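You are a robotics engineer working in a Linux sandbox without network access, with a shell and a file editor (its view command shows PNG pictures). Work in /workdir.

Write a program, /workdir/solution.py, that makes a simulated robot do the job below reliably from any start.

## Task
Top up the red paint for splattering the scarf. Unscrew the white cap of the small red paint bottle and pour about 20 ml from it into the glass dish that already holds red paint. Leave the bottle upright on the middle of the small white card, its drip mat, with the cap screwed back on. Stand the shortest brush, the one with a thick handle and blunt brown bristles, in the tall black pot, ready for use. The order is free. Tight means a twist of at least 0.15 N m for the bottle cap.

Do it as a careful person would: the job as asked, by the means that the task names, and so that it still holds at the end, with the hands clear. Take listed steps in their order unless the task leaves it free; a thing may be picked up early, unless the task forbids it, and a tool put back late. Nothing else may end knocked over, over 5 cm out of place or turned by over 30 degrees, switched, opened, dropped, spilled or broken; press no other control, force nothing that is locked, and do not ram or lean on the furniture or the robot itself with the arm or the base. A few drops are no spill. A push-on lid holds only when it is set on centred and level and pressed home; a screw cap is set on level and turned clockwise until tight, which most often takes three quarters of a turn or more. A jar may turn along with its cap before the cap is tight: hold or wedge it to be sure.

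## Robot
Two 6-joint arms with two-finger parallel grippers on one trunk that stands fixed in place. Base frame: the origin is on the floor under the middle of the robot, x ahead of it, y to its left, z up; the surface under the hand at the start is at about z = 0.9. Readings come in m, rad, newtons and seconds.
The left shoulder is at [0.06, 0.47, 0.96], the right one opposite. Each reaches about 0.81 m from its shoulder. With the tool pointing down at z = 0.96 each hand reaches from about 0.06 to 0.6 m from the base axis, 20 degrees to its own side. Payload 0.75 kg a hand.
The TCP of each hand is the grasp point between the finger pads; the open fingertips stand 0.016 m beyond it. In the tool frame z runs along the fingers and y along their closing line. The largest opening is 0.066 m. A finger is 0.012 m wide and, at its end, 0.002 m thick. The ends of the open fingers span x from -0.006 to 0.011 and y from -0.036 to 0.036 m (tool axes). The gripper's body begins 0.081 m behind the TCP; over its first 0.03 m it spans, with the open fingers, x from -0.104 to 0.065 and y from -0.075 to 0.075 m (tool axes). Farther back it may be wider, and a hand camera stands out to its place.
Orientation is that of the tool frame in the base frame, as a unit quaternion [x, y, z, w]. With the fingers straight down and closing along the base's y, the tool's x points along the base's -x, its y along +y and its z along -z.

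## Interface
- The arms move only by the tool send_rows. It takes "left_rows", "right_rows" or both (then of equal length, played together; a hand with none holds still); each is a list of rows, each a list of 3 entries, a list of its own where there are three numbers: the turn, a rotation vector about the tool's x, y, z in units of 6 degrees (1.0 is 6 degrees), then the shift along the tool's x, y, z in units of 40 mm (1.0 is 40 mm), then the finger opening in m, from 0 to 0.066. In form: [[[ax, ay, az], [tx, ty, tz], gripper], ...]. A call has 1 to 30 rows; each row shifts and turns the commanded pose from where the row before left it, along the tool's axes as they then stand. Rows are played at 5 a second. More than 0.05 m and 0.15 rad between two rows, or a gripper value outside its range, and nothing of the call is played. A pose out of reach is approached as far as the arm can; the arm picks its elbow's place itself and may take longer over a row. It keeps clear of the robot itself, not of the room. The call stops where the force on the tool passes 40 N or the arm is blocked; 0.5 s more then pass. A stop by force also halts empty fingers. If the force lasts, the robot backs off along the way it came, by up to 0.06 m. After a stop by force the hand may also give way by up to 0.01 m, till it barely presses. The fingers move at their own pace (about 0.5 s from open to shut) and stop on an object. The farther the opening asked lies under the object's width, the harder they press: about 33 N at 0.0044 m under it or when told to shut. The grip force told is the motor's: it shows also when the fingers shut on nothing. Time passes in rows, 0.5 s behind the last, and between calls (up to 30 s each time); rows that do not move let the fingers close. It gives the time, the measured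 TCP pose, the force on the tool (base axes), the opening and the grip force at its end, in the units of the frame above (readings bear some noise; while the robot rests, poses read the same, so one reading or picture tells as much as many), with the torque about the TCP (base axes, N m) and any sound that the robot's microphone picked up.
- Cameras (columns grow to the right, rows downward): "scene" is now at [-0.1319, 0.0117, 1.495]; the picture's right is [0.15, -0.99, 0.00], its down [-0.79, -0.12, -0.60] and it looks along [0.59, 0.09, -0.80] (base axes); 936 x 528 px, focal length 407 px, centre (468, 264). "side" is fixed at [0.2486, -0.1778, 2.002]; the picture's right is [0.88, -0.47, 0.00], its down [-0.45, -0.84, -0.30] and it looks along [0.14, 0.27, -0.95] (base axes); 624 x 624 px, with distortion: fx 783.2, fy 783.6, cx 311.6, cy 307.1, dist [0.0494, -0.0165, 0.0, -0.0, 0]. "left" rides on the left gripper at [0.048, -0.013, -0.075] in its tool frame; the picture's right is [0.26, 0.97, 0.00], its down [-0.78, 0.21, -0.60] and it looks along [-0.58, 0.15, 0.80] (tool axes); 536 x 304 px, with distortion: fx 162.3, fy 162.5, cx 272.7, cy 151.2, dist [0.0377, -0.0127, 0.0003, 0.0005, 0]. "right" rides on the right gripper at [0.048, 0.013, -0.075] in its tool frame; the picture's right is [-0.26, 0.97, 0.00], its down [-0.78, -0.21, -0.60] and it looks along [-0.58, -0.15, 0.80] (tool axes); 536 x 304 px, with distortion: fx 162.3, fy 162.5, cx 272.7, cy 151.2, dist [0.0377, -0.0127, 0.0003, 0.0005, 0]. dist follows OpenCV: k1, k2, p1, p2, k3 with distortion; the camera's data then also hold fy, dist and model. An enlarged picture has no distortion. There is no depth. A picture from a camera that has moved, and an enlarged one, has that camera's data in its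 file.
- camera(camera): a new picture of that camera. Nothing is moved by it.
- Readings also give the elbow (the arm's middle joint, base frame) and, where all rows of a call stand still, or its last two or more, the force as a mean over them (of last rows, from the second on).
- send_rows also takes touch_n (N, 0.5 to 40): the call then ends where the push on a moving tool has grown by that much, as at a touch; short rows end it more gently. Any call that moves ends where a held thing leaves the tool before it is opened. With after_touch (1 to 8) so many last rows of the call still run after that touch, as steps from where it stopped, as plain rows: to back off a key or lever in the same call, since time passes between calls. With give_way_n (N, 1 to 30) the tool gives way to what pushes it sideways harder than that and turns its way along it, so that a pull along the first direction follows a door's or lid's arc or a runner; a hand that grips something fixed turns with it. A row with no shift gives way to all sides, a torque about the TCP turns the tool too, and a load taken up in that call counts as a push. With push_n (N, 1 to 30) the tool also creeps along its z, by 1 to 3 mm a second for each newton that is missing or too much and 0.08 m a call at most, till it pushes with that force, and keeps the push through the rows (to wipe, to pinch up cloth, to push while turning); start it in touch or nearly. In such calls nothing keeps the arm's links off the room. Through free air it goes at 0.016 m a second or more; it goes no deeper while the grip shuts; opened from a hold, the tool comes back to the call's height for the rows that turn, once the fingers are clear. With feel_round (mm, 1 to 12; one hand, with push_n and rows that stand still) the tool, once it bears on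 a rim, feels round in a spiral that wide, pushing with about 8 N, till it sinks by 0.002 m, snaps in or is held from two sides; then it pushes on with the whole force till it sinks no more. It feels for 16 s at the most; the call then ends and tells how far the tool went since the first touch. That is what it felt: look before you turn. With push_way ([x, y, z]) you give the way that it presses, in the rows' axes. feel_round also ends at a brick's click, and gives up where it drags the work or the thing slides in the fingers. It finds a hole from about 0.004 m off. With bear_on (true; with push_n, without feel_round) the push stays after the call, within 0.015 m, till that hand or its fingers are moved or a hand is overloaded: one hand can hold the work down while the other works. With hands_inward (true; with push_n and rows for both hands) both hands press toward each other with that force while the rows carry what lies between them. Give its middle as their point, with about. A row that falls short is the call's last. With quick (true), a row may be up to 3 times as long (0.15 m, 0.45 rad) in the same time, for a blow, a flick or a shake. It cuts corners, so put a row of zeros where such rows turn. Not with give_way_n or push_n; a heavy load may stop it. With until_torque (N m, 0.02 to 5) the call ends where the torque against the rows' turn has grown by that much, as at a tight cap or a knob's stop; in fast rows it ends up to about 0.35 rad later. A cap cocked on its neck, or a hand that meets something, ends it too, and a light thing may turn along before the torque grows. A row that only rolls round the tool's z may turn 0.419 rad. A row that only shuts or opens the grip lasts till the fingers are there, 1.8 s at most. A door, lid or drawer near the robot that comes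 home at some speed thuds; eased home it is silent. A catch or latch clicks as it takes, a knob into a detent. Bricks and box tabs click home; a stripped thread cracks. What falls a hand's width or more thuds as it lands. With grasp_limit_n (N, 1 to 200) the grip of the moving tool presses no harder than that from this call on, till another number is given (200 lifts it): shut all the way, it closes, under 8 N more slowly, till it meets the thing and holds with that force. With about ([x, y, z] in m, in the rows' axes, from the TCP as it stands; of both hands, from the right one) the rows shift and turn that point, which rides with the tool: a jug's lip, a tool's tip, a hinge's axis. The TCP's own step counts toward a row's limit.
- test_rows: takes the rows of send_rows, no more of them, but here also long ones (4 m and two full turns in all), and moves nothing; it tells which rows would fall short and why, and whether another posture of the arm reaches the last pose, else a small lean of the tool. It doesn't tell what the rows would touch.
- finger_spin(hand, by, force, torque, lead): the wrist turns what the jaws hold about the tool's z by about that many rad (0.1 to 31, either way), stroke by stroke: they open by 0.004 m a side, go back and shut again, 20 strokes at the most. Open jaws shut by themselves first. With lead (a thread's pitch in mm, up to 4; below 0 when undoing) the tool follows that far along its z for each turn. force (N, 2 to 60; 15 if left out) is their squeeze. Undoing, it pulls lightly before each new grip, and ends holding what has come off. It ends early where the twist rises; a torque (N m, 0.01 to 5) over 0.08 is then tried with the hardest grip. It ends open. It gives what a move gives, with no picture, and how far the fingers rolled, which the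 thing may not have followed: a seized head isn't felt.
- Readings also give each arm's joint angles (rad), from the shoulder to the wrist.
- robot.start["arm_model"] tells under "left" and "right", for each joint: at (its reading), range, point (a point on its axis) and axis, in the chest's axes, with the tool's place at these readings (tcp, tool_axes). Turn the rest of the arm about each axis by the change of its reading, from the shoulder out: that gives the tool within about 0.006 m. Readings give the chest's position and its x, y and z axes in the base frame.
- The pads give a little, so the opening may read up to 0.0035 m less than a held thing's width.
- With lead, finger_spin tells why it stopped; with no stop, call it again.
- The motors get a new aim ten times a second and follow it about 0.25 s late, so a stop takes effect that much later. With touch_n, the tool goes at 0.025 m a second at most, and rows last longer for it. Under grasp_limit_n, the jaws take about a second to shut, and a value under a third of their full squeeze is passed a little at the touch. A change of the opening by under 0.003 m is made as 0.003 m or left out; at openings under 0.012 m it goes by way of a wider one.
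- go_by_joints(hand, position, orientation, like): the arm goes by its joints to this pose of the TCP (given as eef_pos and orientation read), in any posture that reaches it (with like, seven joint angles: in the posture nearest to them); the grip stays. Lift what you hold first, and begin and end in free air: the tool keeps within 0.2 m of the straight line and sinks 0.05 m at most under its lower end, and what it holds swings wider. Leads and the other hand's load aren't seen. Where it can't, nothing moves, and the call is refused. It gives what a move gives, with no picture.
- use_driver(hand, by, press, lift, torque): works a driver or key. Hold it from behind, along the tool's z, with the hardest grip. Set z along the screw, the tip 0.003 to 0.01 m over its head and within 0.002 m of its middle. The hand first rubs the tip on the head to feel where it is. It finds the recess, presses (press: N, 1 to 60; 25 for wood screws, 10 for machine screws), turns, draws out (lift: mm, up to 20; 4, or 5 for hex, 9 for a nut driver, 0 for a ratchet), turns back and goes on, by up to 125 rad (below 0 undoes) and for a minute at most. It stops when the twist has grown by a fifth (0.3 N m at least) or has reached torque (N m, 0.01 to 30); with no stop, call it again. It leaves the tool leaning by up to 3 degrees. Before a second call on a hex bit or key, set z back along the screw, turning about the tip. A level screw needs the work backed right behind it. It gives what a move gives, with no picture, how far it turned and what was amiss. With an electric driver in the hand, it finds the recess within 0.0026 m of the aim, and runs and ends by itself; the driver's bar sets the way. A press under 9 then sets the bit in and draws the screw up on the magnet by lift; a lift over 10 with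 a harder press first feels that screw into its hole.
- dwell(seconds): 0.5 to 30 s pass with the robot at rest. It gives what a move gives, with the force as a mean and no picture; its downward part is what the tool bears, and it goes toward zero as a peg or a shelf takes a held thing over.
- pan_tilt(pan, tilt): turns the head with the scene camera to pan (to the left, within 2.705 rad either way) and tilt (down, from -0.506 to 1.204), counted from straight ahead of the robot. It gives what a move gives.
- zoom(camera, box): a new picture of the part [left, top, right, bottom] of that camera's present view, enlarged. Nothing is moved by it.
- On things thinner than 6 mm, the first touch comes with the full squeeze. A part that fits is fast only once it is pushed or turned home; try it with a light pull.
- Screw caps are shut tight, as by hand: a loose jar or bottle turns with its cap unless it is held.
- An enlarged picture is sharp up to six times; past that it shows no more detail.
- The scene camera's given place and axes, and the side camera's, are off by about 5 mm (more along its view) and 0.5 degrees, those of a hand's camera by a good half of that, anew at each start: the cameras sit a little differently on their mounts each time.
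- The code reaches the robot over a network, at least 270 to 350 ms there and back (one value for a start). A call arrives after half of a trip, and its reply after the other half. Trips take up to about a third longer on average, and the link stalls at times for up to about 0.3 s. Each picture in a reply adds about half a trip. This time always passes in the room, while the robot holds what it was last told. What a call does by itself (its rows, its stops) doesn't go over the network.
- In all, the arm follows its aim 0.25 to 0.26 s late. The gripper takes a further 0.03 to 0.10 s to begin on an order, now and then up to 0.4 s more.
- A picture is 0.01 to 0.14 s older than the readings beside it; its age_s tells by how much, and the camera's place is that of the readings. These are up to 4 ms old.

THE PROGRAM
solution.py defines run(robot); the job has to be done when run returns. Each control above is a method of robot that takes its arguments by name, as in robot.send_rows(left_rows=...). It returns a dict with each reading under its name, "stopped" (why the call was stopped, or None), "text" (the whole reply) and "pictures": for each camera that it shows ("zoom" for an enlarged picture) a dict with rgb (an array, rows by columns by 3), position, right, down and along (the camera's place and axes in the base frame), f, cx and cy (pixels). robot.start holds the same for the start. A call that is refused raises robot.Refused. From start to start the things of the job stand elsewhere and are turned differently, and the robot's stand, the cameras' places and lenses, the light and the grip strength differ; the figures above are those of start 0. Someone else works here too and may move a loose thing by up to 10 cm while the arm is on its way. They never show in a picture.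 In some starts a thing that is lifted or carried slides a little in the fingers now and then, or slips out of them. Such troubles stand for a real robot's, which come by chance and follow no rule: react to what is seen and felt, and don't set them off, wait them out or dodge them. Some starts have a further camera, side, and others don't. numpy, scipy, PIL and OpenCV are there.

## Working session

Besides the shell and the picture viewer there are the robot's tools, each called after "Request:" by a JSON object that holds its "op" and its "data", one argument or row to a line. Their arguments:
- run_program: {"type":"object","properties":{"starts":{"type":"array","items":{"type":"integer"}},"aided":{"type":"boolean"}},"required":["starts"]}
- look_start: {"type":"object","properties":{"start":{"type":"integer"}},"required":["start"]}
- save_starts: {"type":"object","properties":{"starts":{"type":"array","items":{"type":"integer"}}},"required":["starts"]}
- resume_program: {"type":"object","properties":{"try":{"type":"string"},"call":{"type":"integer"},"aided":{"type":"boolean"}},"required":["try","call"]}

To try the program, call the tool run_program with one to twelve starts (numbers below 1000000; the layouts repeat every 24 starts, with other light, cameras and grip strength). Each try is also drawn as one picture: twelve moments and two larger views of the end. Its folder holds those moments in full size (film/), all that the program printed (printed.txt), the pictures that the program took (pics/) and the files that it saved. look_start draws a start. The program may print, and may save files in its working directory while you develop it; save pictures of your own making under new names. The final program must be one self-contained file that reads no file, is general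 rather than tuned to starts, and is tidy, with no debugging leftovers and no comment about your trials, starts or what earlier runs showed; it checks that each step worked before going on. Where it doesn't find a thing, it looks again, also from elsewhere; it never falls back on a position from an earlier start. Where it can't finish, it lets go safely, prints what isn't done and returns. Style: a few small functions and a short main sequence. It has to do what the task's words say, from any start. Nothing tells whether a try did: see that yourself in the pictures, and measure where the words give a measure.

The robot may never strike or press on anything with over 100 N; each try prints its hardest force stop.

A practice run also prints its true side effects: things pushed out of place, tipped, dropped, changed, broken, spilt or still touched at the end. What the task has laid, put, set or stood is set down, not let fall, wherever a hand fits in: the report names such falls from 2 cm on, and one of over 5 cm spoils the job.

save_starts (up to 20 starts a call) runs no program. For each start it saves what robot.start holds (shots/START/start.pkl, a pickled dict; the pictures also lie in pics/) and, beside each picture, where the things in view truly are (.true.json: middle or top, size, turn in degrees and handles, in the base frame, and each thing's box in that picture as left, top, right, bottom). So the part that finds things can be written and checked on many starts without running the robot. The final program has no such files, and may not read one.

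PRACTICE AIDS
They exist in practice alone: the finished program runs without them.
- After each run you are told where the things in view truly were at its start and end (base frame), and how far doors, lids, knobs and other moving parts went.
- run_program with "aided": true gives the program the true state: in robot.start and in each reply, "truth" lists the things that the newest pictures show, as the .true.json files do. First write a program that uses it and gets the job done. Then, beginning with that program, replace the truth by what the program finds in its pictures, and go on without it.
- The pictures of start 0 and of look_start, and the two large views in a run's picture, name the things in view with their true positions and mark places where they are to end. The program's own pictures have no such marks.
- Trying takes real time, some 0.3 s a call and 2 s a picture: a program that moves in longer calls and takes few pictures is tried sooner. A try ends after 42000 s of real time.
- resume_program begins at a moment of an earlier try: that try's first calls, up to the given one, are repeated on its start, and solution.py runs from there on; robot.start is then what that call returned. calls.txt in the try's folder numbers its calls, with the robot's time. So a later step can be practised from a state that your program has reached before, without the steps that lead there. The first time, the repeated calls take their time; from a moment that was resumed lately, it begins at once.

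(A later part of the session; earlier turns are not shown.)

```bash
cd /workdir; cat src/c_things.py src/d_arm.py
```

```text
# ---------------------------------------------------------------- the things and how they are recognised

# A thing's frame is on the table under it. The "body" is the bottle without its cap; both have the bottle's frame.
BRUSH_AXIS = shift(z=7 * MM) @ turn(1, np.pi / 2)
OUTLINES = {
    "card": polygon(grid([63.5, -63.5], [44.45, -44.45], 0.7)[[0, 1, 3, 2]], 5 * MM),
    "table edge": lambda eye: np.vstack([segment([0, -0.3, z], [0, 0.3, z], 5 * MM) for z in (0, -0.036)]),
    "pot": revolved([(37.9, 20, 39.8, 120)], [(39.9, 124.1, 1)], 6),
    "dish": revolved([], [(34.2, 35.5, 1)], 5),
    "bottle": revolved([(17.2, 5, 17.2, 65), (15.4, 79, 15.4, 96)],
                       [(15.3, 76.9, 0), (15.1, 98.1, 1), (17, 65.6, 0), (16.1, 1, 0)], 4),
    "body": revolved([(17, 5, 17, 65), (10.2, 78, 10.2, 93)], [(10.2, 94.3, 1), (16.9, 65.6, 0), (16.4, 1, 0)], 3),
    "cap": revolved([(15.4, 79, 15.4, 96)], [(15.3, 76.9, -1), (15.1, 98.1, 1)], 2.5),
    "brush": placed(revolved([(3.7, -72, 7, -8), (7, -3, 6.3, 20), (6.3, 22, 6.8, 50), (7.2, 54, 7.8, 72)],
                             [(7.5, 73, 1), (3, -73.5, -1), (6.3, 20, 0), (7, 52, 0)], 2.5), BRUSH_AXIS),
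}
BOTTLE_BALLS = np.vstack([balls(circle(12, 5, 8), 5), balls(grid(0, 0, [18, 34, 50, 62]), 17.5), balls(grid(0, 0, 85), 13)])
SHAPES = {
    "bottle": BOTTLE_BALLS,
    "body": BOTTLE_BALLS,
    "cap": balls(circle(8, 85, 6), 8),
    "brush": np.vstack([balls(grid(np.linspace(-70, -30, 6), 0, 7), 5), balls(grid(np.linspace(-20, 66, 9), 0, 7), 7.5)]),
}
WIDTHS = {"bottle": 0.031, "body": 0.032, "cap": 0.031, "brush": 0.013}
PROBES = {
    "card": [("white", True, grid([-55, -20, 20, 55], [-36, 0, 36], 0)),
             ("white", False, np.vstack([grid([-40, 0, 40], [-54, 54], 0), grid([-74, 74], [-34, 34], 0)]))],
    "table edge": [("bare", True, grid([-12, 5, 25], [-300, -150, 0, 150, 300], 0)),
                   ("bare", False, grid([-4, -25], [-300, -150, 0, 150, 300], -36))],
    "pot": [("dark", True, grid(0, [-30, -10, 10, 30], [10, 50, 90])), ("dark", True, circle(28, 124)),
            ("dark", False, np.vstack([grid(0, [-52, 52], [20, 70, 120]), grid([-54], [-15, 15], 0)]))],
    "dish": [("red", True, circle(23, 20)), ("red", True, circle(8, 20, 4)), ("red", False, circle(44, 20))],
    "bottle": [("red", True, grid(-12, [-11, 0, 11], [8, 20, 32, 66])), ("white", True, grid(0, [-9, 0, 9], [86, 98])),
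               ("red", False, grid(0, [-24, 24], [10, 25, 40]))],
    "brush": [("white", True, grid([-69, -60, -40, -20, 0, 15, 35, 46], 0, 9)), ("white", False, grid([-60, -30, 0, 30], -14, 9)),
              ("white", False, grid([-60, -30, 0, 30], 14, 9)), ("white", False, grid([-82, 60, 70], 0, 9))],
}
YAWS = {"table edge": np.arange(-15, 16) * DEG, "card": np.arange(-90, 90, 6) * DEG, "brush": np.arange(-180, 180, 5) * DEG}
WORK_AREA = grid(np.arange(180, 760, 4), np.arange(-450, 450, 4), TABLE / MM)


def colour_maps(view):
    """How red, white, dark or like the bare table each pixel is."""
    light = np.log(cv2.GaussianBlur(view.rgb, (0, 0), 0.8).astype(np.float32) + 6)
    pixels = view.project(WORK_AREA[::7])
    tone = light - np.median(sample(light, pixels[view.inside(pixels)]), 0)
    r, g, b = np.moveaxis(tone, 2, 0)

    def ramp(value, low, high):
        return np.clip((value - low) / (high - low), 0, 1)
    red = ramp(r - g, 0.3, 0.7)
    return {"red": red, "white": ramp(b, 0.25, 0.5) * ramp(g, 0.05, 0.25), "dark": ramp(-r, 0.5, 0.8) * (1 - red),
            "bare": ramp(-abs(r - b), -0.25, -0.12) * ramp(-abs(g), -0.45, -0.25)}


def candidates(view, maps, name, count=3):
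    """The likeliest poses of a thing by the colours on and around it, with their scores."""
    def rate(places, yaw):
        score = 1 - 0.02 * abs(places[:, 1])
        for colour, wanted, points in PROBES[name]:
            seen = sample(maps[colour], view.project(places[:, None] + apply(turn(2, yaw), points))).mean(1)
            score = score * (seen if wanted else 1 - 0.8 * seen)
        return score
    yaws, (colour, _, points) = YAWS.get(name, np.zeros(1)), PROBES[name][0]
    places = WORK_AREA[view.inside(view.project(WORK_AREA))]
    if len(yaws) > 1:
        places = places[sample(maps[colour], view.project(places + [0, 0, points[0, 2]])) > 0.3]
    if not len(places):
        return []
    scores = np.array([rate(places, yaw) for yaw in yaws])
    found = []
    for _ in range(count):
        k, i = np.unravel_index(scores.argmax(), scores.shape)
        found.append((shift(*places[i]) @ turn(2, yaws[k]), scores[k, i]))
        scores[np.ix_(np.cos(yaws - yaws[k]) > -0.5, np.linalg.norm(places - places[i], axis=1) < 0.05)] = 0
    return found


# ---------------------------------------------------------------- the arms

OPEN = 0.066
NOTHING = np.zeros((0, 4))
FRICTION = np.array([0.0025, 0.015, 0.008, 0.003, 0.0035, 0.003])


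class Trouble(Exception):
    """A step did not work out."""


def finger_balls():
    """One finger, on the +y side of a shut gripper, as balls in the tool's frame."""
    parts = []
    for z in (13.5, 10.5, 7, 3, -1.5, -7, -13, -20, -29, -39, -51, -64):
        low, high, inner, radius = (np.interp(-z, [-16, 42, 58], v)
                                    for v in ([-3, -24, -29], [11, 29, 29], [0, 4, 5], [2, 12, 13]))
        parts.append(balls(grid(np.linspace(low + radius, high - radius, 4), inner + radius, z), radius))
    return np.vstack(parts)


FINGER = finger_balls()
GRIPPER_BODY = np.vstack([
    balls(grid([-7, 7], np.linspace(-63, 63, 9), -90), 17),
    balls(grid([-98, -74], [-12, 12], [-107, -125]), 16),
    balls(grid([-50, -30], 0, -124), 20),
    balls(grid([30, 53], [-13, 13], -87), 15),
    balls(grid(0, 0, [-135, -165, -200]), 38)])


def hand_balls(opening):
    finger = FINGER + [0, opening / 2, 0, 0]
    return np.vstack([finger, finger * [1, -1, 1, 1], GRIPPER_BODY])


class Arm:
    """One arm. Its joints q are as read; its poses are true ones, as far as its error is known."""

    def __init__(self, robot, hand):
        self.robot, self.hand, self.twin = robot, hand, None
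        self.error = np.zeros(15)
        self.grip = self.wide = OPEN
        self.holds, self.in_hand = None, np.eye(4)
        self.take_in(robot.start, np.delete(robot.start[hand + "_joint angles"], 2))

    def take_in(self, reply, aimed=None):
        """Take in a reply's readings. The lag is how far friction holds the joints behind their aim."""
        q = np.delete(reply[self.hand + "_joint angles"], 2)
        self.lag = np.clip((self.q + self.lag if aimed is None else aimed) - q, -FRICTION, FRICTION)
        self.q, self.opening = q, reply[self.hand + "_opening"]
        self.read = shift(*reply[self.hand + "_eef_pos"])
        self.read[:3, :3] = Rotation.from_quat(reply[self.hand + "_orientation"]).as_matrix()
        self.torque = -self.read[:3, 2] @ reply[self.hand + "_moment"]

    def note(self, reply, aimed=None):
        self.take_in(reply, aimed)
        self.twin.take_in(reply)
        return reply["stopped"]

    def wait(self, seconds=0.5):
        self.note(self.robot.dwell(seconds=seconds))

    def pose_at(self, q):
        return shift(*self.error[6:9]) @ links(self.hand, q + self.error[:6])[2]

    @property
    def pose(self):
        return self.pose_at(self.q) @ inv(links(self.hand, self.q)[2]) @ self.read

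    @property
    def thing(self):
        """The pose of what the hand holds."""
        return self.pose @ self.in_hand

    def tool_for(self, pose):
        return pose @ inv(self.in_hand)

    def camera_pose(self, q, read, error):
        """Where the hand's camera truly is, given its read pose, joint offsets, base shift and mount error."""
        true = shift(*error[6:9]) @ links(self.hand, q + error[:6])[2]
        return true @ inv(links(self.hand, q)[2]) @ read @ motion(error[9:])

    def postures(self, T):
        return [q - self.error[:6] for q in postures(self.hand, shift(*-self.error[6:9]) @ T)]

    def follow(self, poses, q=None):
        """Joint angles along the poses, without a jump, or None."""
        path = [self.q if q is None else q]
        for T in poses:
            near = [q for q in self.postures(T) if abs(q - path[-1]).max() < 0.6]
            if not near:
                return None
            path.append(near[0])
        return path[1:]

    def balls(self, q=None, opening=None, loaded=True):
        """The hand, its load and the forearm as balls (x, y, z, radius)."""
        elbow, wrist, T = links(self.hand, (self.q if q is None else q) + self.error[:6])
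        load = carry(self.in_hand, SHAPES[self.holds]) if self.holds and loaded else NOTHING
        hand = np.vstack([hand_balls(opening or self.opening), load])
        return np.vstack([carry(T, hand), balls(np.linspace(wrist, elbow, 7)[1:], 40)]) + np.r_[self.error[6:9], 0]

    def send(self, steps, aimed=None, **options):
        """Play steps (shift and rotation vector) as rows. Gives the reason if they were stopped."""
        rows = [[(v[3:] / (6 * DEG)).tolist(), (v[:3] / 0.04).tolist(), self.grip] for v in steps]
        return self.note(self.robot.send_rows(**{self.hand + "_rows": rows}, **options), aimed)

    def play(self, path, boost=1.0):
        """Go through the joint angles, a row each, aiming ahead of them by the joints' friction."""
        for first in range(0, len(path), 30):
            steps, q, lag = [], self.q, self.lag
            aim = links(self.hand, q + lag)[2]
            part = path[first:first + 30]
            for i, goal in enumerate(part):
                ahead = part[min(i + 2, len(part) - 1)] - q
                lag = lag + boost * np.clip(abs(ahead) / 0.002 - 0.5, 0, 1) * (FRICTION * np.sign(ahead) - lag)
                q, v = goal, twist(inv(aim) @ links(self.hand, goal + lag)[2])
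                steps.append(v / max(1, np.linalg.norm(v[:3]) / 0.049, np.linalg.norm(v[3:]) / 0.149))
                aim = aim @ motion(steps[-1])
            stopped = self.send(steps, q + lag)
            if stopped:
                raise Trouble(f"the {self.hand} arm was stopped ({stopped})")

    def trace(self, poses):
        path = self.follow(poses)
        if path is None:
            raise Trouble(f"the {self.hand} arm cannot follow its way")
        self.play(path)

    def line(self, goal, step=0.01, tolerance=0.005):
        """Move straight to a pose, close in on it, and take back the aim so that the joints do not creep on."""
        self.trace(between(self.pose, goal, step, 6 * step))
        for slack in np.array([0, 0, 0, 0.3, 0.6, 0.9, 1.2, 1.5]) * MM:
            miss = twist(inv(self.pose) @ goal)
            if max(np.linalg.norm(miss[:3]), np.linalg.norm(miss[3:]) / 8) < tolerance + slack:
                break
            self.play(self.follow([goal]) or [], boost=0.7)
        self.send([twist(inv(links(self.hand, self.q + self.lag)[2]) @ links(self.hand, self.q)[2])], self.q)
        log("line", self.hand, (self.pose[:3, 3] - goal[:3, 3]) / MM)  #D

    def roll(self, end, pitch=0.0, rate=0.1, **options):
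        """Roll the tool towards this reading of its last joint, along a thread, by one call's worth at most."""
        angle = np.clip(end - self.q[5], -30 * rate, 30 * rate)
        count = min(30, int(abs(angle) / rate) + 1)
        step = np.array([0, 0, pitch / (2 * np.pi), 0, 0, 1]) * SIGN[self.hand] * angle / count
        return self.send([step] * count, **options)

    def open(self, opening=None):
        """Open the fingers, by default as wide as they were last."""
        self.grip = self.wide = opening or self.wide
        self.holds = None
        self.send(np.zeros((2, 6)))

    def shut(self, name, force=200):
        self.grip = 0.0
        self.send(np.zeros((2, 6)), grasp_limit_n=force)
        self.check_hold(name)

    def check_hold(self, name=None):
        """Make sure that the fingers are as far apart as the thing is wide."""
        name = name or self.holds
        if not name or abs(self.opening + 2 * MM - WIDTHS[name]) > 0.005:
            self.holds = None
            raise Trouble(f"the {self.hand} hand does not hold the {name or 'thing'}")
```

```bash
cd /workdir; cat src/e_cell.py src/f_moves.py
```

```text
# ---------------------------------------------------------------- the work place

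CYLINDERS = {"pot": (0.041, 0.126), "dish": (0.035, 0.037), "bottle": (0.018, 0.1)}
LANDMARKS = ("card", "pot", "dish", "bottle")
CLUTTER_HEIGHT = 0.17
HEAD_SPREAD = np.array([0.005, 0.005, 0.008, 0.012, 0.012, 0.012])
ARM_SPREAD = np.r_[np.array([1, 0.5, 0.5, 2.5, 2, 3]) * DEG, np.array([6, 3, 3, 2, 2, 3.5]) * MM, [0.25 * DEG] * 3]


class Cell:
    """The robot and what it knows about the table."""

    def __init__(self, robot):
        self.robot, self.rng = robot, np.random.default_rng(1)
        self.left, self.right = self.arms = Arm(robot, "left"), Arm(robot, "right")
        self.left.twin, self.right.twin = self.right, self.left
        self.head = np.zeros(6)
        self.places, self.clutter = {"table edge": shift(0.15, 0, TABLE)}, NOTHING
        self.camera, self.loose = None, list(PROBES)
        self.hold, self.first_level, self.tilt = None, None, 58 * DEG

    def aim_head(self, pan=0.0, tilt=0.75):
        self.robot.pan_tilt(pan=pan, tilt=tilt)
        self.camera = View(self.robot.camera(camera="scene")["pictures"]["scene"])

    def block(self, view):
        view.blockers = carry(inv(view.pose), np.vstack([arm.balls(loaded=False) for arm in self.arms])) + [0, 0, 0, 2 * MM]
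        return view

    def zoom(self, point, radius):
        """An enlarged scene picture of what lies within the radius of a point."""
        self.camera.pose = self.camera.read @ motion(self.head)
        middle = self.camera.project(np.array(point, float))
        half = self.camera.f * radius / np.linalg.norm(point - self.camera.pose[:3, 3])
        half = np.minimum(max(half, 45) * np.array([1.77, 1]), self.camera.size / 2)
        middle = np.clip(middle, half, self.camera.size - half)
        box = np.r_[middle - half, middle + half].round().astype(int).tolist()
        view = View(self.robot.zoom(camera="scene", box=box)["pictures"]["zoom"])
        view.pose = view.read @ motion(self.head)
        return self.block(view)

    def overview(self):
        return self.zoom([0.47, -0.03, TABLE], 0.33)

    def snapshot(self, arm):
        """A picture from a hand's camera."""
        arm.wait()
        view = View(self.robot.camera(camera=arm.hand)["pictures"][arm.hand])
        view.pose = arm.camera_pose(arm.q, view.read, arm.error)
        self.block(view)
        view.blockers = view.blockers[view.blockers[:, 2] > view.blockers[:, 3] + 5 * MM]
        return view

    def near_edge(self, inset, y):
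        edge = self.places["table edge"]
        return shift(*(edge @ shift(inset, y - edge[1, 3]))[:3, 3])

    def obstacles(self, without=()):
        """The table and the things on it as upright cylinders."""
        found = [[*(self.places["table edge"] @ shift(100))[:2, 3], 100, TABLE - 0.02 * ("table" in without)]]
        for name, place in self.places.items():
            if name in CYLINDERS and name not in without:
                found.append([*place[:2, 3], CYLINDERS[name][0], TABLE + CYLINDERS[name][1]])
            elif name == "brush" and name not in without:
                found.extend([x, y, 0.009, z] for x, y, z in apply(place, grid(np.linspace(-68, 68, 9), 0, 16)))
        if "brush" not in self.loose:
            found.append([*self.places["pot"][:2, 3], 0.05, TABLE + 0.15])
        return np.vstack([found, NOTHING if "clutter" in without else self.clutter])

    def room(self, arm, without=(), **shape):
        """A function that tells the arm's clearance from everything else at given joint angles."""
        cylinders, others = self.obstacles(without), arm.twin.balls()

        def clearance(q):
            spheres = arm.balls(q, **shape)
            return min(gaps(spheres, cylinders).min(), ball_gap(spheres, others))
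        return clearance

    def route(self, arm, goal, without=(), margin=0.025):
        """Joint angles, a row apart, on a free way to the goal: direct, or else by raised or random postures."""
        clearance = self.room(arm, without)

        def leg(a, b):
            n = int(np.ceil(max(abs(b - a) @ [0.7, 0.7, 0.45, 0.15, 0.2, 0] / 0.04, abs(b - a).sum() / 0.13, 1)))
            return list(np.linspace(a, b, n + 1)[1:])

        def raised(q):
            return q + self.rng.normal([0, -0.2, -0.1, 0, 0, 0], [0.15, 0.25, 0.25, 0.3, 0.3, 0.3])
        ends = [(arm.pose_at(q)[:3, 3], clearance(q)) for q in (arm.q, goal)]

        def free(q):
            point = arm.pose_at(q)[:3, 3]
            need = min(margin, *(max(gap, 0) * 0.8 + 0.1 * np.linalg.norm(point - end) - 2 * MM for end, gap in ends))
            return (q > JOINT_LOW).all() and (q < JOINT_HIGH).all() and q[2] > 0.4 and point[0] > 0.1 and clearance(q) > need
        for attempt in range(300):
            vias = [[], [raised((arm.q + goal) / 2)], [raised(arm.q), raised(goal)]][attempt and 1 + attempt % 2]
            stops = [arm.q, *vias, goal]
            path = [q for a, b in zip(stops, stops[1:]) for q in leg(a, b)]
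            if all(free(q) for q in vias + path[::4] + path):
                return path
        raise Trouble(f"the {arm.hand} arm finds no free way")

    def travel(self, arm, goal, without=()):
        """Take the arm to the joint angles through free air."""
        arm.play(self.route(arm, goal, without))

    def park(self, *arms):
        for arm in arms or self.arms:
            goal = min(arm.postures(tool_pose([0.25, -0.5 * SIGN[arm.hand], 1.16], 0, np.pi / 2)), key=lambda q: abs(q[3]))
            if abs(goal - arm.q).max() > 0.15:
                self.travel(arm, goal)


# ---------------------------------------------------------------- finding things

def fit_poses(views, things, reach):
    """Fit things, each (outline, guess, spread, pivot), to pictures of which the first has the trusted camera.

    Gives their poses and the edges' support for each.
    """
    n = len(things)
    spread = np.concatenate([thing[2] for thing in things] + [[0.002] * 3 + [0.015] * 3] * (len(views) - 1))

    def pose(i, x):
        _, guess, _, pivot = things[i]
        return guess @ pivot @ motion(x[6 * i:]) @ inv(pivot)

    def camera(k, x):
        return views[k].pose @ motion(x[6 * (n + k - 1):]) if k else views[0].pose
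    sightings = [(view, things[i][0], lambda x, i=i, k=k: inv(camera(k, x)) @ pose(i, x))
                 for i in range(n) for k, view in enumerate(views)]
    x, roll = np.zeros(len(spread)), min(max(spread[3:6]), 8 * DEG)
    for share in (1, 0.4):
        matches = [m for sighting in sightings for m in overlay_matches([sighting], x, reach * share, roll * share)]
        x = refine(sightings, solve(matches, x, spread, 2), spread, (7, 4, 2.5, 2))
    sketch(sightings, x)  #D
    return [pose(i, x) for i in range(n)], [support(sightings[i * len(views):][:len(views)], x) for i in range(n)]


def fit_on_table(view, name, guess, reach=40):
    """The pose of a thing that rests on the table, from one picture, and the edges' support."""
    spread = [0.02, 0.02, 1e-6, 1e-6, 1e-6, 0.2 if name in YAWS else 1e-6]
    (pose,), (held,) = fit_poses([view], [(OUTLINES[name], guess, spread, np.eye(4))], reach)
    return pose, held


def close_up(cell, name, place):
    return cell.zoom(place[:3, 3] + UP * CYLINDERS.get(name, (0, 0))[1] / 2, 0.095)


def search(cell, view, maps, name, enlarge):
    """The pose of a thing in a picture, found by its colours and confirmed by its outline, or None."""
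    found, best, seen = None, 0.33, None
    for guess, score in candidates(view, maps, name):
        if score > best:
            if enlarge and (seen is None or apart(guess, seen) > 0.03):
                seen, view = guess, close_up(cell, name, guess)
            place, held = fit_on_table(view, name, guess)
            if score * held > best:
                found, best = place, score * held
    log("search", name, best, found if found is None else found[:2, 3])  #D
    return found


def find_clutter(cell, view, maps):
    """Whatever else stands on the table, as tall thin cylinders."""
    known = [np.c_[np.tile([x, y], (5, 1)), np.linspace(TABLE, top, 5), [radius + 0.015] * 5]
             for x, y, radius, top in cell.obstacles(["clutter"])[1:]]
    view.blockers = np.vstack([view.blockers, carry(inv(view.pose), np.vstack(known))])
    points = apply(inv(view.pose), WORK_AREA)
    odd = sample(np.maximum(maps["bare"], maps["white"]), view.pixels(points)) < 0.4
    odd &= view.inside(view.pixels(points)) & (apply(inv(cell.places["table edge"]), WORK_AREA)[:, 0] > 0.02)
    odd[odd] = ~view.hidden(points[odd] * 1.1)
    odd = odd.reshape(-1, len(np.unique(WORK_AREA[:, 0]))).astype(np.uint8)
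    odd = cv2.erode(odd, np.ones((4, 4), np.uint8))[::3, ::3] > 0
    spots = WORK_AREA.reshape(-1, len(np.unique(WORK_AREA[:, 0])), 3)[::3, ::3][odd]
    return np.c_[spots[:, :2], np.tile([0.012, TABLE + CLUTTER_HEIGHT], (len(spots), 1))]


def viewpoints(cell):
    """Pictures of the table, each with whether it can be enlarged: from the head, the head turned, and the free hands."""
    yield cell.overview(), True
    try:
        for pan, tilt in ((0.3, 0.9), (-0.3, 0.6)):
            cell.aim_head(pan, tilt)
            yield cell.overview(), True
    finally:
        cell.aim_head()
    for arm in cell.arms:
        if arm.grip:
            for q in arm.postures(tool_pose([0.38, -0.13 * SIGN[arm.hand], 1.17], 0, np.pi / 2, np.pi / 2 * SIGN[arm.hand]))[:1]:
                cell.travel(arm, q)
                view = cell.snapshot(arm)
                cell.park(arm)
                yield view, False


def survey(cell, *names):
    """Find the things anew, from as many viewpoints as it takes."""
    missing, first = list(names), None
    with closing(viewpoints(cell)) as views:
        for view, enlarge in views:
            maps = colour_maps(view)
            first = first or (view, maps)
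            for name in list(missing):
                place = search(cell, view, maps, name, enlarge)
                if place is not None:
                    cell.places[name] = place
                    missing.remove(name)
            if not missing:
                return first
    raise Trouble(f"the {missing[0]} was not found")


def survey_all(cell):
    """With the arms out of the way, find everything that stands or lies on the table."""
    cell.park()
    cell.clutter = find_clutter(cell, *survey(cell, *cell.loose))


# ---------------------------------------------------------------- calibration

def lookouts(cell, arm, count):
    """Well spread postures high over the table from which the hand's camera sees the landmarks."""
    camera = View(cell.robot.start["pictures"][arm.hand])
    mount = inv(Arm(cell.robot, arm.hand).read) @ camera.read
    camera.blockers = carry(inv(mount), hand_balls(OPEN)[:2 * len(FINGER)]) + [0, 0, 0, 8 * MM]
    marks = np.array([cell.places[name][:3, 3] for name in LANDMARKS])
    good = []
    for _ in range(20000):
        point = cell.rng.uniform([0.2, -0.3, 1.06], [0.5, 0.3, 1.2])
        heading, pitch, roll = cell.rng.uniform([-0.7, 0.3, -3], [0.7, 1.7, 3])
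        T = tool_pose(point, bearing(arm.hand, point) + heading, pitch, roll)
        seen = apply(inv(T @ mount), marks)
        shows = (seen[:, 2] > 0) & camera.inside(camera.pixels(seen), 60) & ~camera.hidden(seen)
        if shows[0] and shows.sum() >= 3 and seen[0, 2] < 0.33 and apply(T, GRIPPER_BODY[:, :3])[:, 2].min() > 1.08:
            good += [q for q in arm.postures(T) if q[4] > 0.25 and abs(q[3]) < 1.4 and q[2] > 0.9]
        if len(good) >= 40:
            break
    good, chosen = np.array(good), []
    for _ in range(min(count, len(good))):
        spacing = cdist(good * [1, 1, 1, 1, 1, 0.5], np.array(chosen or [good.mean(0)]) * [1, 1, 1, 1, 1, 0.5]).min(1)
        chosen.append(good[spacing.argmax()])
    return sorted(chosen, key=lambda q: q[5])


def adjust(cell, zooms, shots):
    """Fit the errors of the head and the arms and the landmarks' places to all pictures at once."""
    first = {name: 36 + 3 * i for i, name in enumerate(LANDMARKS)}
    spread = np.r_[HEAD_SPREAD, ARM_SPREAD, ARM_SPREAD, [0.05, 0.05, 0.1], [0.05, 0.05, 1e-6] * 3]
    x = np.r_[cell.head, cell.left.error, cell.right.error, np.zeros(12)]

    def place(name, x):
        dx, dy, yaw = x[first[name]:][:3]
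        return cell.places[name] @ shift(dx, dy) @ turn(2, yaw)

    def sighting(view, name, camera):
        return view, OUTLINES[name], lambda x: inv(camera(x)) @ place(name, x)
    sightings = [sighting(view, name, lambda x, view=view: view.read @ motion(x[:6])) for name, view in zooms.items()]
    matches = edge_matches(sightings, x, 4)
    for arm, q, view in shots:
        at = 6 + 15 * cell.arms.index(arm)
        rough = [sighting(view, name, lambda x, view=view: view.read @ motion(x[:6])) for name in zooms]
        seen = [sighting(view, name, lambda x, a=arm, q=q, view=view, at=at: a.camera_pose(q, view.read, x[at:at + 15]))
                for name in zooms]
        alone = [(view, outline, lambda y, pose=pose: pose(np.r_[y, x[6:]])) for _, outline, pose in rough]
        loose, y = np.array([0.008] * 3 + [0.04] * 3), np.zeros(6)
        y = refine(alone, solve(overlay_matches(alone, y, 50, 7 * DEG), y, loose * [0.3, 0.3, 0.3, 1, 1, 1], 2), loose)
        if support(alone, y) > 0.35:
            matches += [(view, s[2], *m[2:]) for s, m in zip(seen, edge_matches(alone, y, 3))]
            sightings += seen
    for noise in (10, 3, 1):
        x = solve(matches, x, spread, noise)
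    x = refine(sightings, x, spread, (6, 4, 2.5, 2))
    cell.head, cell.left.error, cell.right.error = x[:6], x[6:21], x[21:36]
    fit = support(sightings, x)
    for name in zooms:
        cell.places[name] = place(name, x)
    return fit


def calibrate(cell):
    zooms = {name: close_up(cell, name, cell.places[name]) for name in LANDMARKS}
    adjust(cell, zooms, [])
    shots = []
    for arm in cell.arms:
        for q in lookouts(cell, arm, 6):
            cell.travel(arm, q)
            view = cell.snapshot(arm)
            shots.append((arm, arm.q, view))
        cell.park(arm)
    return adjust(cell, zooms, shots)


def prepare(cell):
    """Find the things and calibrate the cameras and the arms on them, again if one was moved meanwhile."""
    cell.park()
    cell.aim_head()
    survey_all(cell)
    fit = calibrate(cell)
    before = dict(cell.places)
    survey_all(cell)
    log("calibrated", fit, [apart(before[name], cell.places[name]) / MM for name in LANDMARKS])  #D
    if fit < 0.6 or max(apart(before[name], cell.places[name]) for name in LANDMARKS) > 0.005:
        raise Trouble("the calibration does not agree with the pictures")


# ---------------------------------------------------------------- choosing poses, picking and placing

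AMPLE, LIFT = 0.03, 0.035
NO_WAY = (0, None, None)


def first_item(plan):
    return plan[0]


def ease(q):
    """How far a posture is from stretch, a straight wrist and the joints' ends, on the scale of a clearance."""
    ends = min((q - JOINT_LOW).min(), (JOINT_HIGH - q).min())
    return AMPLE * min((q[2] - 0.55) / 0.5, (abs(q[4]) - 0.12) / 0.35, (ends - 0.03) / 0.3)


def merit(values):
    """A worst-case score, with the mean as a tie-breaker."""
    values = np.minimum(values, AMPLE)
    return values.min() + 0.2 * values.mean() * (values.min() > 0)


def best_way(cell, arm, ways, without=(), start=None, **shape):
    """Of several ways (lists of poses) the roomiest one: its score, itself and the joint angles at its start."""
    clearance, best = cell.room(arm, without, **shape), NO_WAY
    for way in ways:
        for q in [start] if start is not None else [q for q in arm.postures(way[0]) if abs(q[3]) < 1.9]:
            path = arm.follow([T for a, b in zip(way, way[1:]) for T in between(a, b, 0.03, 0.2)], q)
            if path is None:
                continue
            eases = [ease(p) for p in [q] + path]
            if merit(eases + [AMPLE] * len(eases)) > best[0]:
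                score = merit(eases + [clearance(p) for p in [q] + path]) * (1 - 0.03 * abs(q[3]) - 0.01 * abs(q[5]))
                best = max(best, (score, way, q), key=first_item)
    return best


def require(plan, what):
    if plan[0] <= 0:
        raise Trouble(f"there is no room to {what}")
    return plan[1:]


def look_at(cell, arm, name):
    """Make sure with a hand's camera that a thing is about where it is thought to be, and note its exact place."""
    place, held = fit_on_table(cell.snapshot(arm), name, cell.places[name], 30)
    log("look", name, twist(inv(cell.places[name]) @ place) / MM, held)  #D
    if held < 0.45 or apart(place, cell.places[name]) > 0.012:
        raise Trouble(f"the {name} is not where it was")
    cell.places[name] = place


def grasp(cell, arm, name, way, q, opening, force=200):
    """Go to the start of the way, steer to its second pose by the hand's camera and grasp the thing there."""
    grip = inv(cell.places[name]) @ way[1]
    arm.open(opening)
    cell.travel(arm, q)
    look_at(cell, arm, name)
    arm.line(behind(cell.places[name] @ grip, 0.035), tolerance=2 * MM)
    look_at(cell, arm, name)
    arm.line(cell.places[name] @ grip, 0.005, MM)
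    in_hand = inv(arm.pose) @ cell.places[name]
    arm.shut(name, force)
    log("grasp", name, arm.hand, arm.opening, cell.robot.last[arm.hand + "_grip_force"])  #D
    arm.in_hand = in_hand @ shift(*-in_hand[1, :3] * in_hand[1, 3])


def follow_slide(cell, arm):
    """See anew where the held thing sits in the hand. It can only have slid along the finger pads."""
    views = [cell.snapshot(arm), cell.zoom(arm.pose[:3, 3], 0.09)]
    arm.check_hold()
    spread, best = [0.008, 0.0005, 0.008, 0.005, 0.15, 0.005], (0, None)
    for swing in np.array([0, 14, -14, 28, -28]) * DEG:
        guess = turn(1, swing) @ arm.in_hand
        (pose,), (held,) = fit_poses(views, [(OUTLINES[arm.holds], arm.pose @ guess, spread, inv(guess))], 30)
        best = max(best, (held - 0.1 * abs(swing), inv(arm.pose) @ pose), key=first_item)
        if best[0] > 0.7:
            break
    log("held", arm.holds, best[1] is not None and twist(best[1] @ inv(arm.in_hand)) / MM, best[0], truth_in_hand(arm))  #D
    if best[0] < 0.4:
        raise Trouble(f"the {arm.holds} in the {arm.hand} hand cannot be made out")
    arm.in_hand = best[1]


def pick_up(cell, arm, name, way, q, opening, force=200):
    grasp(cell, arm, name, way, q, opening, force)
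    arm.holds = name
    arm.line(above(arm.pose, LIFT), tolerance=0.01)
    follow_slide(cell, arm)


def let_go(arm):
    arm.open()
    arm.line(behind(arm.pose, 0.07), 0.007, 0.01)


def put_down(cell, arm, place, look=True):
    """Carry the held brush or bottle to a place on the table and set it down. The bottle is turned as suits the arm."""
    name = arm.holds
    yaws = [0] if name in YAWS else np.arange(0, 360, 15) * DEG
    ways = [[above(T, LIFT), T] for T in (arm.tool_for(place @ turn(2, yaw)) for yaw in yaws)]
    way, q = require(best_way(cell, arm, ways, [name, "table"]), f"put the {name} down")
    place = way[1] @ arm.in_hand
    cell.travel(arm, q, [name])
    if look:
        follow_slide(cell, arm)
    arm.line(above(arm.tool_for(place), 0.008), tolerance=MM)
    arm.line(above(arm.tool_for(place), -MM), 0.002, 2 * MM)
    cell.places[name] = place
    let_go(arm)
```

```bash
cd /workdir; cat src/g_brush.py src/h_bottle.py src/i_cap.py
```

```text
# ---------------------------------------------------------------- the brush

FERRULE, HANDLE_END, BRUSH_OPENING = 0.045, -0.0735, 0.032
POT_FLOOR, POT_WALL = 0.007, np.c_[circle(38, 0, 48)[:, :2], np.tile([0.0025, 0.125], (48, 1))]


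def brush_grip(along, slant, roll):
    """The tool in the lying brush's frame, slanted towards the handle, its fingertips just clear of the table."""
    T = tool_pose([along, 0, 0.007], np.pi, slant * DEG, roll) @ shift(-0.004)
    finger = carry(T, FINGER)
    return T @ shift(z=((finger[:, 2] - finger[:, 3]).min() - MM) / np.sin(slant * DEG))


def stands_in_pot(grip):
    """For each lean the lowest pose in the pot's frame at which the hand can let go, and how far the brush then sinks."""
    found = []
    for lean in np.arange(-10, 25, 8) * DEG:
        fits = []
        for offset in np.arange(-24, 25, 4) * MM:
            for drop in np.arange(2, 30, 2) * MM:
                height = POT_FLOOR + drop + (FERRULE - HANDLE_END) * np.cos(lean)
                pose = shift(offset, 0, height) @ turn(1, lean - np.pi / 2) @ shift(-FERRULE, 0, -0.007)
                if gaps(carry(pose, SHAPES["brush"]), POT_WALL).min() < 6 * MM:
                    break
                room = gaps(carry(pose @ grip, hand_balls(BRUSH_OPENING)), POT_WALL).min()
                if room > 4 * MM:
                    fits.append((drop - 0.1 * room - HANDLE_END * (np.cos(lean) - np.cos(27 * DEG)), pose))
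                    break
        found += sorted(fits, key=first_item)[:1]
    return found


def plan_stand(cell, arm, grip):
    """The best way to lower the brush into the pot when it is held by this grip."""
    pot, plans = cell.places["pot"][:3, 3], [NO_WAY]
    for sink, pose in stands_in_pot(grip):
        ends = [shift(*pot) @ turn(2, bearing(arm.hand, pot) + off) @ pose @ grip for off in np.arange(-60, 61, 15) * DEG]
        ways = [[above(T, 0.14), T] for T in ends]
        score, way, q = best_way(cell, arm, ways, ["pot", "brush"], opening=BRUSH_OPENING, loaded=False)
        plans.append((score * np.interp(sink, [0.012, 0.022, 0.04], [1, 0.5, 0.1]), way, q))
    return max(plans, key=first_item)


def plan_take(cell, arm, grip, place):
    T = place @ grip
    return best_way(cell, arm, [[behind(T, 0.07), T, above(T, LIFT)]], ["brush", "table"], opening=BRUSH_OPENING)


def best_take(cell, stands, place):
    """The best (score, arm, grip) by which a brush that lies at the place gets into the pot."""
    best = NO_WAY
    for score, arm, grip in sorted(stands, key=first_item, reverse=True):
        if score > best[0]:
            best = max(best, (min(score, plan_take(cell, arm, grip, place)[0]), arm, grip), key=first_item)
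    return best


def plan_relay(cell, stands):
    """The best (score, arm, grip, place) by which to lay the brush handier on the table first."""
    grips = [brush_grip(along, slant, roll) for along in (0.035, -0.015) for slant in (70, 90, 110) for roll in (0, np.pi)]
    takes = [(plan_take(cell, arm, grip, cell.places["brush"])[0], arm, grip) for arm in cell.arms for grip in grips]
    best = NO_WAY
    others = np.vstack([cell.obstacles(["brush"])[1:], [*cell.places["card"][:2, 3], 0.065, TABLE + 0.02]])
    for y, yaw in product(np.arange(-0.3, 0.16, 0.05), np.arange(0, 360, 30) * DEG):
        place = cell.near_edge(0.045 + 0.045 * abs(np.cos(yaw)), y) @ turn(2, yaw)
        free = 2 * gaps(carry(place, SHAPES["brush"]), others).min()
        onward = min(free, best_take(cell, [s for s in stands if s[0] > best[0]], place)[0]) if free > best[0] else 0
        if onward > best[0]:
            score, arm, grip = best_take(cell, takes, place)
            best = max(best, (min(score, onward) - 0.01 * apart(place, cell.places["brush"]), arm, grip, place), key=first_item)
    return best


def pick_brush(cell, arm, grip):
    way, q = require(plan_take(cell, arm, grip, cell.places["brush"]), "take the brush")
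    pick_up(cell, arm, "brush", way, q, BRUSH_OPENING)


def lower_into_pot(cell, arm):
    """Carry the brush over the pot, see that both are as planned, and stand it inside on its handle."""
    for _ in range(3):
        way, q = require(plan_stand(cell, arm, inv(arm.in_hand)), "stand the brush in the pot")
        cell.travel(arm, q, ["brush"])
        in_pot = inv(cell.places["pot"]) @ way[1] @ arm.in_hand
        follow_slide(cell, arm)
        survey(cell, "pot")
        goal = arm.tool_for(cell.places["pot"] @ in_pot)
        if np.linalg.norm((goal - way[1])[:3, 3]) < 0.008 and angle_between(goal[:3, 2], way[1][:3, 2]) < 5 * DEG:
            arm.line(above(goal, 0.14), tolerance=3 * MM)
            arm.line(above(goal, 0.03), tolerance=2 * MM)
            arm.line(goal, 0.004, 1.5 * MM)
            arm.open()
            arm.line(above(behind(arm.pose, 0.04), 0.04), 0.006, 0.01)
            return
    raise Trouble("the brush could not be brought over the pot")


def brush_in_pot(cell):
    """Whether something bright stands in the pot's dark mouth."""
    cell.park()
    survey(cell, "pot")
    view = close_up(cell, "pot", cell.places["pot"])
    mouth = apply(cell.places["pot"], np.vstack([circle(radius, 125, 90) for radius in range(2, 33)]))
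    light = sample(view.lab, view.project(mouth))[:, 0]
    log("in pot", np.percentile(light, [10, 50, 90, 96, 98, 99]))  #D
    return np.percentile(light, 98) > np.median(light) + 45


def bring_brush(cell):
    """Take the brush from the table to the pot. Where it lies awkwardly, it is first laid handier."""
    grips = [brush_grip(FERRULE, slant, roll) for slant in (55, 66, 78, 90) for roll in (0, np.pi)]
    for may_relay in (True, False):
        survey_all(cell)
        stands = [(plan_stand(cell, arm, grip)[0], arm, grip) for arm in cell.arms for grip in grips]
        direct = best_take(cell, stands, cell.places["brush"])
        relay = plan_relay(cell, stands) if may_relay and direct[0] < 0.02 else NO_WAY
        log("brush plans", direct[0], relay[0])  #D
        if relay[0] < 1.2 * direct[0] + 1e-6:
            break
        _, arm, grip, place = relay
        pick_brush(cell, arm, grip)
        put_down(cell, arm, place)
    arm, grip = require(direct, "bring the brush to the pot")
    pick_brush(cell, arm, grip)
    lower_into_pot(cell, arm)


def stand_brush(cell):
    """Stand the brush in the pot, bristles up."""
    if not brush_in_pot(cell):
        bring_brush(cell)
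        if not brush_in_pot(cell):
            raise Trouble("the brush is not in the pot")
    cell.loose.remove("brush")
    del cell.places["brush"]
# ---------------------------------------------------------------- carrying and holding the bottle

CAP_GRIP, BODY_GRIP, CAP_OPENING = 0.09, 0.04, 0.054


def plan_cap_grip(cell, arm, place, pitch, roll):
    """The best way to reach the cap of a bottle standing at the place and to lift it."""
    point = place[:3, 3] + UP * CAP_GRIP
    grips = [tool_pose(point, bearing(arm.hand, point) + off, pitch, roll) for off in np.arange(-60, 61, 15) * DEG]
    ways = [[behind(T, 0.07), T, above(T, LIFT)] for T in grips]
    return best_way(cell, arm, ways, ["bottle"], opening=CAP_OPENING, loaded=False)


def plan_carry(cell, target):
    """The best (score, arm, way, joints) by which to take the bottle by its cap so that it can be stood at the target."""
    plans = []
    for arm, pitch, roll in product(cell.arms, np.array([80, 65, 50, 35]) * DEG, (0, np.pi)):
        take, put = (plan_cap_grip(cell, arm, place, pitch, roll) for place in (cell.places["bottle"], target))
        plans.append((min(take[0], put[0]) * (1 + 0.1 * pitch), arm, *take[1:]))
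    return max(plans, key=first_item)


def carry_bottle(cell, target):
    """Take the closed bottle by its cap and stand it at the target."""
    arm, way, q = require(plan_carry(cell, target), "carry the bottle")
    pick_up(cell, arm, "bottle", way, q, CAP_OPENING, 20)
    put_down(cell, arm, target)
    survey_all(cell)


def plan_hold(cell, place):
    """The best way for the left hand to the body of a bottle at the place, if the right one can turn its cap there."""
    grips = [tool_pose(place[:3, 3] + UP * BODY_GRIP, heading, 0.03) for heading in np.arange(-20, 11, 10) * DEG]
    score, way, q = best_way(cell, cell.left, [[behind(T, 0.06), T] for T in grips], ["bottle"], opening=OPEN)
    top = tool_pose(place[:3, 3] + UP * CAP_GRIP, 0, np.pi / 2)
    spin = best_way(cell, cell.right, [[above(top, 0.08), top]], ["bottle"], opening=OPEN)[0]
    swept = gaps(np.array([[*top[:3, 3] + UP * 0.1, 0.125]]), cell.obstacles(["bottle"])[1:]).min()
    return min(score, spin, swept) + 0.3 * min(score, spin), way, q


def work_spot(cell):
    """A free spot near the table's edge, where both hands can get at the bottle."""
    spots = [cell.near_edge(0.04, y) for y in np.arange(-0.2, 0.06, 0.02)]
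    others = cell.obstacles(["bottle"])[1:]
    return max(spots, key=lambda spot: min(plan_hold(cell, spot)[0], gaps(carry(spot, BOTTLE_BALLS), others).min()))


def hold_bottle(cell):
    """Bring the bottle to the work spot and take its body in the left hand."""
    survey_all(cell)
    spot = work_spot(cell)
    if plan_hold(cell, cell.places["bottle"])[0] < 0.6 * plan_hold(cell, spot)[0]:
        carry_bottle(cell, spot)
    way, q = require(plan_hold(cell, cell.places["bottle"]), "hold the bottle")
    grasp(cell, cell.left, "bottle", way, q, OPEN)
    cell.left.holds, cell.hold = "body", cell.left.pose


def stand_held_bottle(cell):
    """Stand the bottle that the left hand holds upright on the work spot, without letting go."""
    arm = cell.left
    if apart(arm.pose, cell.hold) > 0.015 or arm.thing[2, 3] > TABLE + 0.015:
        arm.line(above(cell.hold, POUR_LIFT), 0.015, 0.01)
        with suppress(Trouble):
            follow_slide(cell, arm)
        arm.line(above(arm.tool_for(upright(arm.thing, cell.places["bottle"])), 0.008), tolerance=2 * MM)
    cell.places["bottle"] = upright(arm.thing, shift(*arm.thing[:2, 3], TABLE))
    arm.line(arm.tool_for(cell.places["bottle"]), 0.002, 2 * MM)
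    arm.check_hold()


def place_bottle(cell):
    """Stand the bottle on the middle of the card and see that it is there."""
    survey_all(cell)
    if apart(cell.places["bottle"], cell.places["card"]) > 0.006:
        carry_bottle(cell, cell.places["card"])
    log("on card", apart(cell.places["bottle"], cell.places["card"]) / MM)  #D
    if apart(cell.places["bottle"], cell.places["card"]) > 0.006:
        raise Trouble("the bottle is not on the middle of the card")
# ---------------------------------------------------------------- the cap

MOUTH = shift(z=0.085)
THREAD_PITCH, STROKE_END, TIGHT = 0.0033, 2.65, 0.22


def straight_down(arm, point, roll):
    """The joint angles at which the tool points down at the point, with the last joint at this angle, or None."""
    found = [q for spin in (0, np.pi) for q in arm.postures(tool_pose(point, spin, np.pi / 2)) if abs(q[3]) < 1.5]
    return np.r_[found[0][:5], roll] if found else None


def over_bottle(cell, height, roll):
    q = straight_down(cell.right, cell.places["bottle"][:3, 3] + UP * (CAP_GRIP + height), roll)
    if q is None:
        raise Trouble("the right hand cannot get over the bottle")
    return q


def regrip(arm, angle):
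    """Let go of the cap, roll back to the angle and take hold again."""
    arm.open(0.042)
    arm.roll(angle, rate=0.25)
    arm.shut("cap")


def unscrew(arm):
    while arm.q[5] > 0.2 - STROKE_END:
        before = arm.q[5]
        if arm.roll(-STROKE_END, THREAD_PITCH) or arm.q[5] > before - 0.1:
            raise Trouble("the cap does not turn")


def bottle_and_cap(cell):
    """The poses of the held bottle and the held cap, from all three cameras."""
    left, right = cell.arms
    views = [cell.snapshot(left), cell.snapshot(right), cell.zoom(left.pose[:3, 3] + UP * 0.06, 0.05)][::-1]
    left.check_hold()
    right.check_hold("cap")
    spread = [0.004, 0.004, 0.004, 0.03, 0.03, 1e-6]
    poses, held = fit_poses(views, [(OUTLINES["body"], left.thing, spread, MOUTH), (OUTLINES["cap"], right.thing, spread, MOUTH)], 16)
    log("pair", held, apply(inv(poses[0] @ MOUTH) @ poses[1], UP * 0.085) / MM, poses[0][:3, 2], poses[1][:3, 2], poses[0][2, 3])  #D
    if min(held) < 0.4:
        raise Trouble("the cap and the bottle's neck cannot be made out")
    return poses


def lift_cap(cell):
    """Try the cap with a short pull and, if the bottle stays behind, lift it off. Tells whether it came."""
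    left, right = cell.arms
    start, level = right.pose, left.pose[2, 3]
    right.in_hand = inv(start) @ above(left.thing, THREAD_PITCH)
    right.line(above(start, 0.01), 0.003, 0.004)
    log("pull", (left.pose[2, 3] - level) / MM, (right.pose - start)[2, 3] / MM)  #D
    if (right.pose - start)[2, 3] - (left.pose[2, 3] - level) < 0.005:
        right.line(start, 0.003, 2 * MM)
        return False
    right.line(above(start, 0.032), 0.005, 2 * MM)
    right.holds = "cap"
    bottle, cap = bottle_and_cap(cell)
    left.in_hand, right.in_hand = inv(left.pose) @ bottle, inv(right.pose) @ cap
    return True


def take_cap_off(cell):
    """Grasp the cap of the held bottle and turn it till it comes off."""
    arm = cell.right
    q = over_bottle(cell, 0.07, STROKE_END)
    grasp(cell, arm, "bottle", [arm.pose_at(q), above(arm.pose_at(q), -0.07)], q, CAP_OPENING)
    unscrew(arm)
    for angle in (0, STROKE_END, STROKE_END):
        regrip(arm, angle)
        unscrew(arm)
        if lift_cap(cell):
            return
    raise Trouble("the cap does not come off")


def hold_cap_aside(cell):
    """Take the cap out of the bottle's way and hold it low over a free part of the table."""
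    arm, plans = cell.right, [NO_WAY]
    for x, y in product((0.06, 0.1), (0.2, 0.25, 0.3, 0.35, 0.4)):
        q = straight_down(arm, cell.near_edge(x, cell.hold[1, 3] - y)[:3, 3] + UP * 0.13, arm.q[5])
        if q is not None:
            score, way, _ = best_way(cell, arm, [[arm.pose_at(q), above(arm.pose_at(q), -0.1)]], ["table"], q)
            plans.append((score * (1 + 0.2 * y), way, q))
    way, q = require(max(plans, key=first_item), "hold the cap aside")
    cell.travel(arm, q, ["bottle"])
    arm.line(way[1])


def open_bottle(cell):
    """Leave the open bottle in the left hand and its cap in the right."""
    if not cell.left.holds:
        hold_bottle(cell)
    if not cell.right.holds:
        take_cap_off(cell)


def set_cap_on(cell):
    """Centre the cap over the neck, level with it, and lower it until it sits on the thread."""
    left, right = cell.arms
    follow_slide(cell, right)
    right.line(above(right.pose, left.thing[2, 3] + 0.045 - right.thing[2, 3]), tolerance=0.01)
    cell.travel(right, over_bottle(cell, 0.045, -STROKE_END), ["bottle"])
    bottle = left.thing
    for gap in (0.035, 0.026, 0.026, 0.026):
        right.line(right.tool_for(above(upright(right.thing, bottle), gap)), 0.007, MM)
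        bottle, cap = (upright(T, T @ MOUTH) @ inv(MOUTH) for T in bottle_and_cap(cell))
        right.in_hand = inv(right.pose) @ cap
        if gap < 0.03 and apart(bottle, cap) < 1.5 * MM:
            break
    right.line(right.tool_for(above(upright(right.thing, bottle), 0.002)), 0.002, 0.003)
    bottle, cap = bottle_and_cap(cell)
    if (cap - bottle)[2, 3] > 0.007:
        raise Trouble("the cap does not sit on the neck")
    right.holds = None


def tighten(arm):
    """Turn the cap clockwise till it resists, and a little further. Gives the angle that it took."""
    turned = 0
    for _ in range(8):
        if arm.q[5] > STROKE_END - 0.2:
            regrip(arm, 0.2 - STROKE_END)
        before = arm.q[5]
        stopped = arm.roll(STROKE_END, THREAD_PITCH, until_torque=TIGHT)
        turned += arm.q[5] - before
        if stopped:
            arm.roll(arm.q[5] + 0.2, rate=0.03)
        log("tighten", turned, arm.torque, bool(stopped))  #D
        if stopped and arm.torque > TIGHT:
            return turned
    raise Trouble("the cap does not get tight")


def close_bottle(cell):
    """Screw the cap back on. One that binds early is cocked, and one that stays high is not home."""
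    if cell.left.holds:
        stand_held_bottle(cell)
    open_bottle(cell)
    set_cap_on(cell)
    turned = tighten(cell.right)
    bottle, cap = bottle_and_cap(cell)
    cell.left.in_hand = inv(cell.left.pose) @ bottle
    if turned < np.pi or (cap - bottle)[2, 3] > 0.004:
        raise Trouble("the cap went on crooked")
    let_go(cell.right)
```

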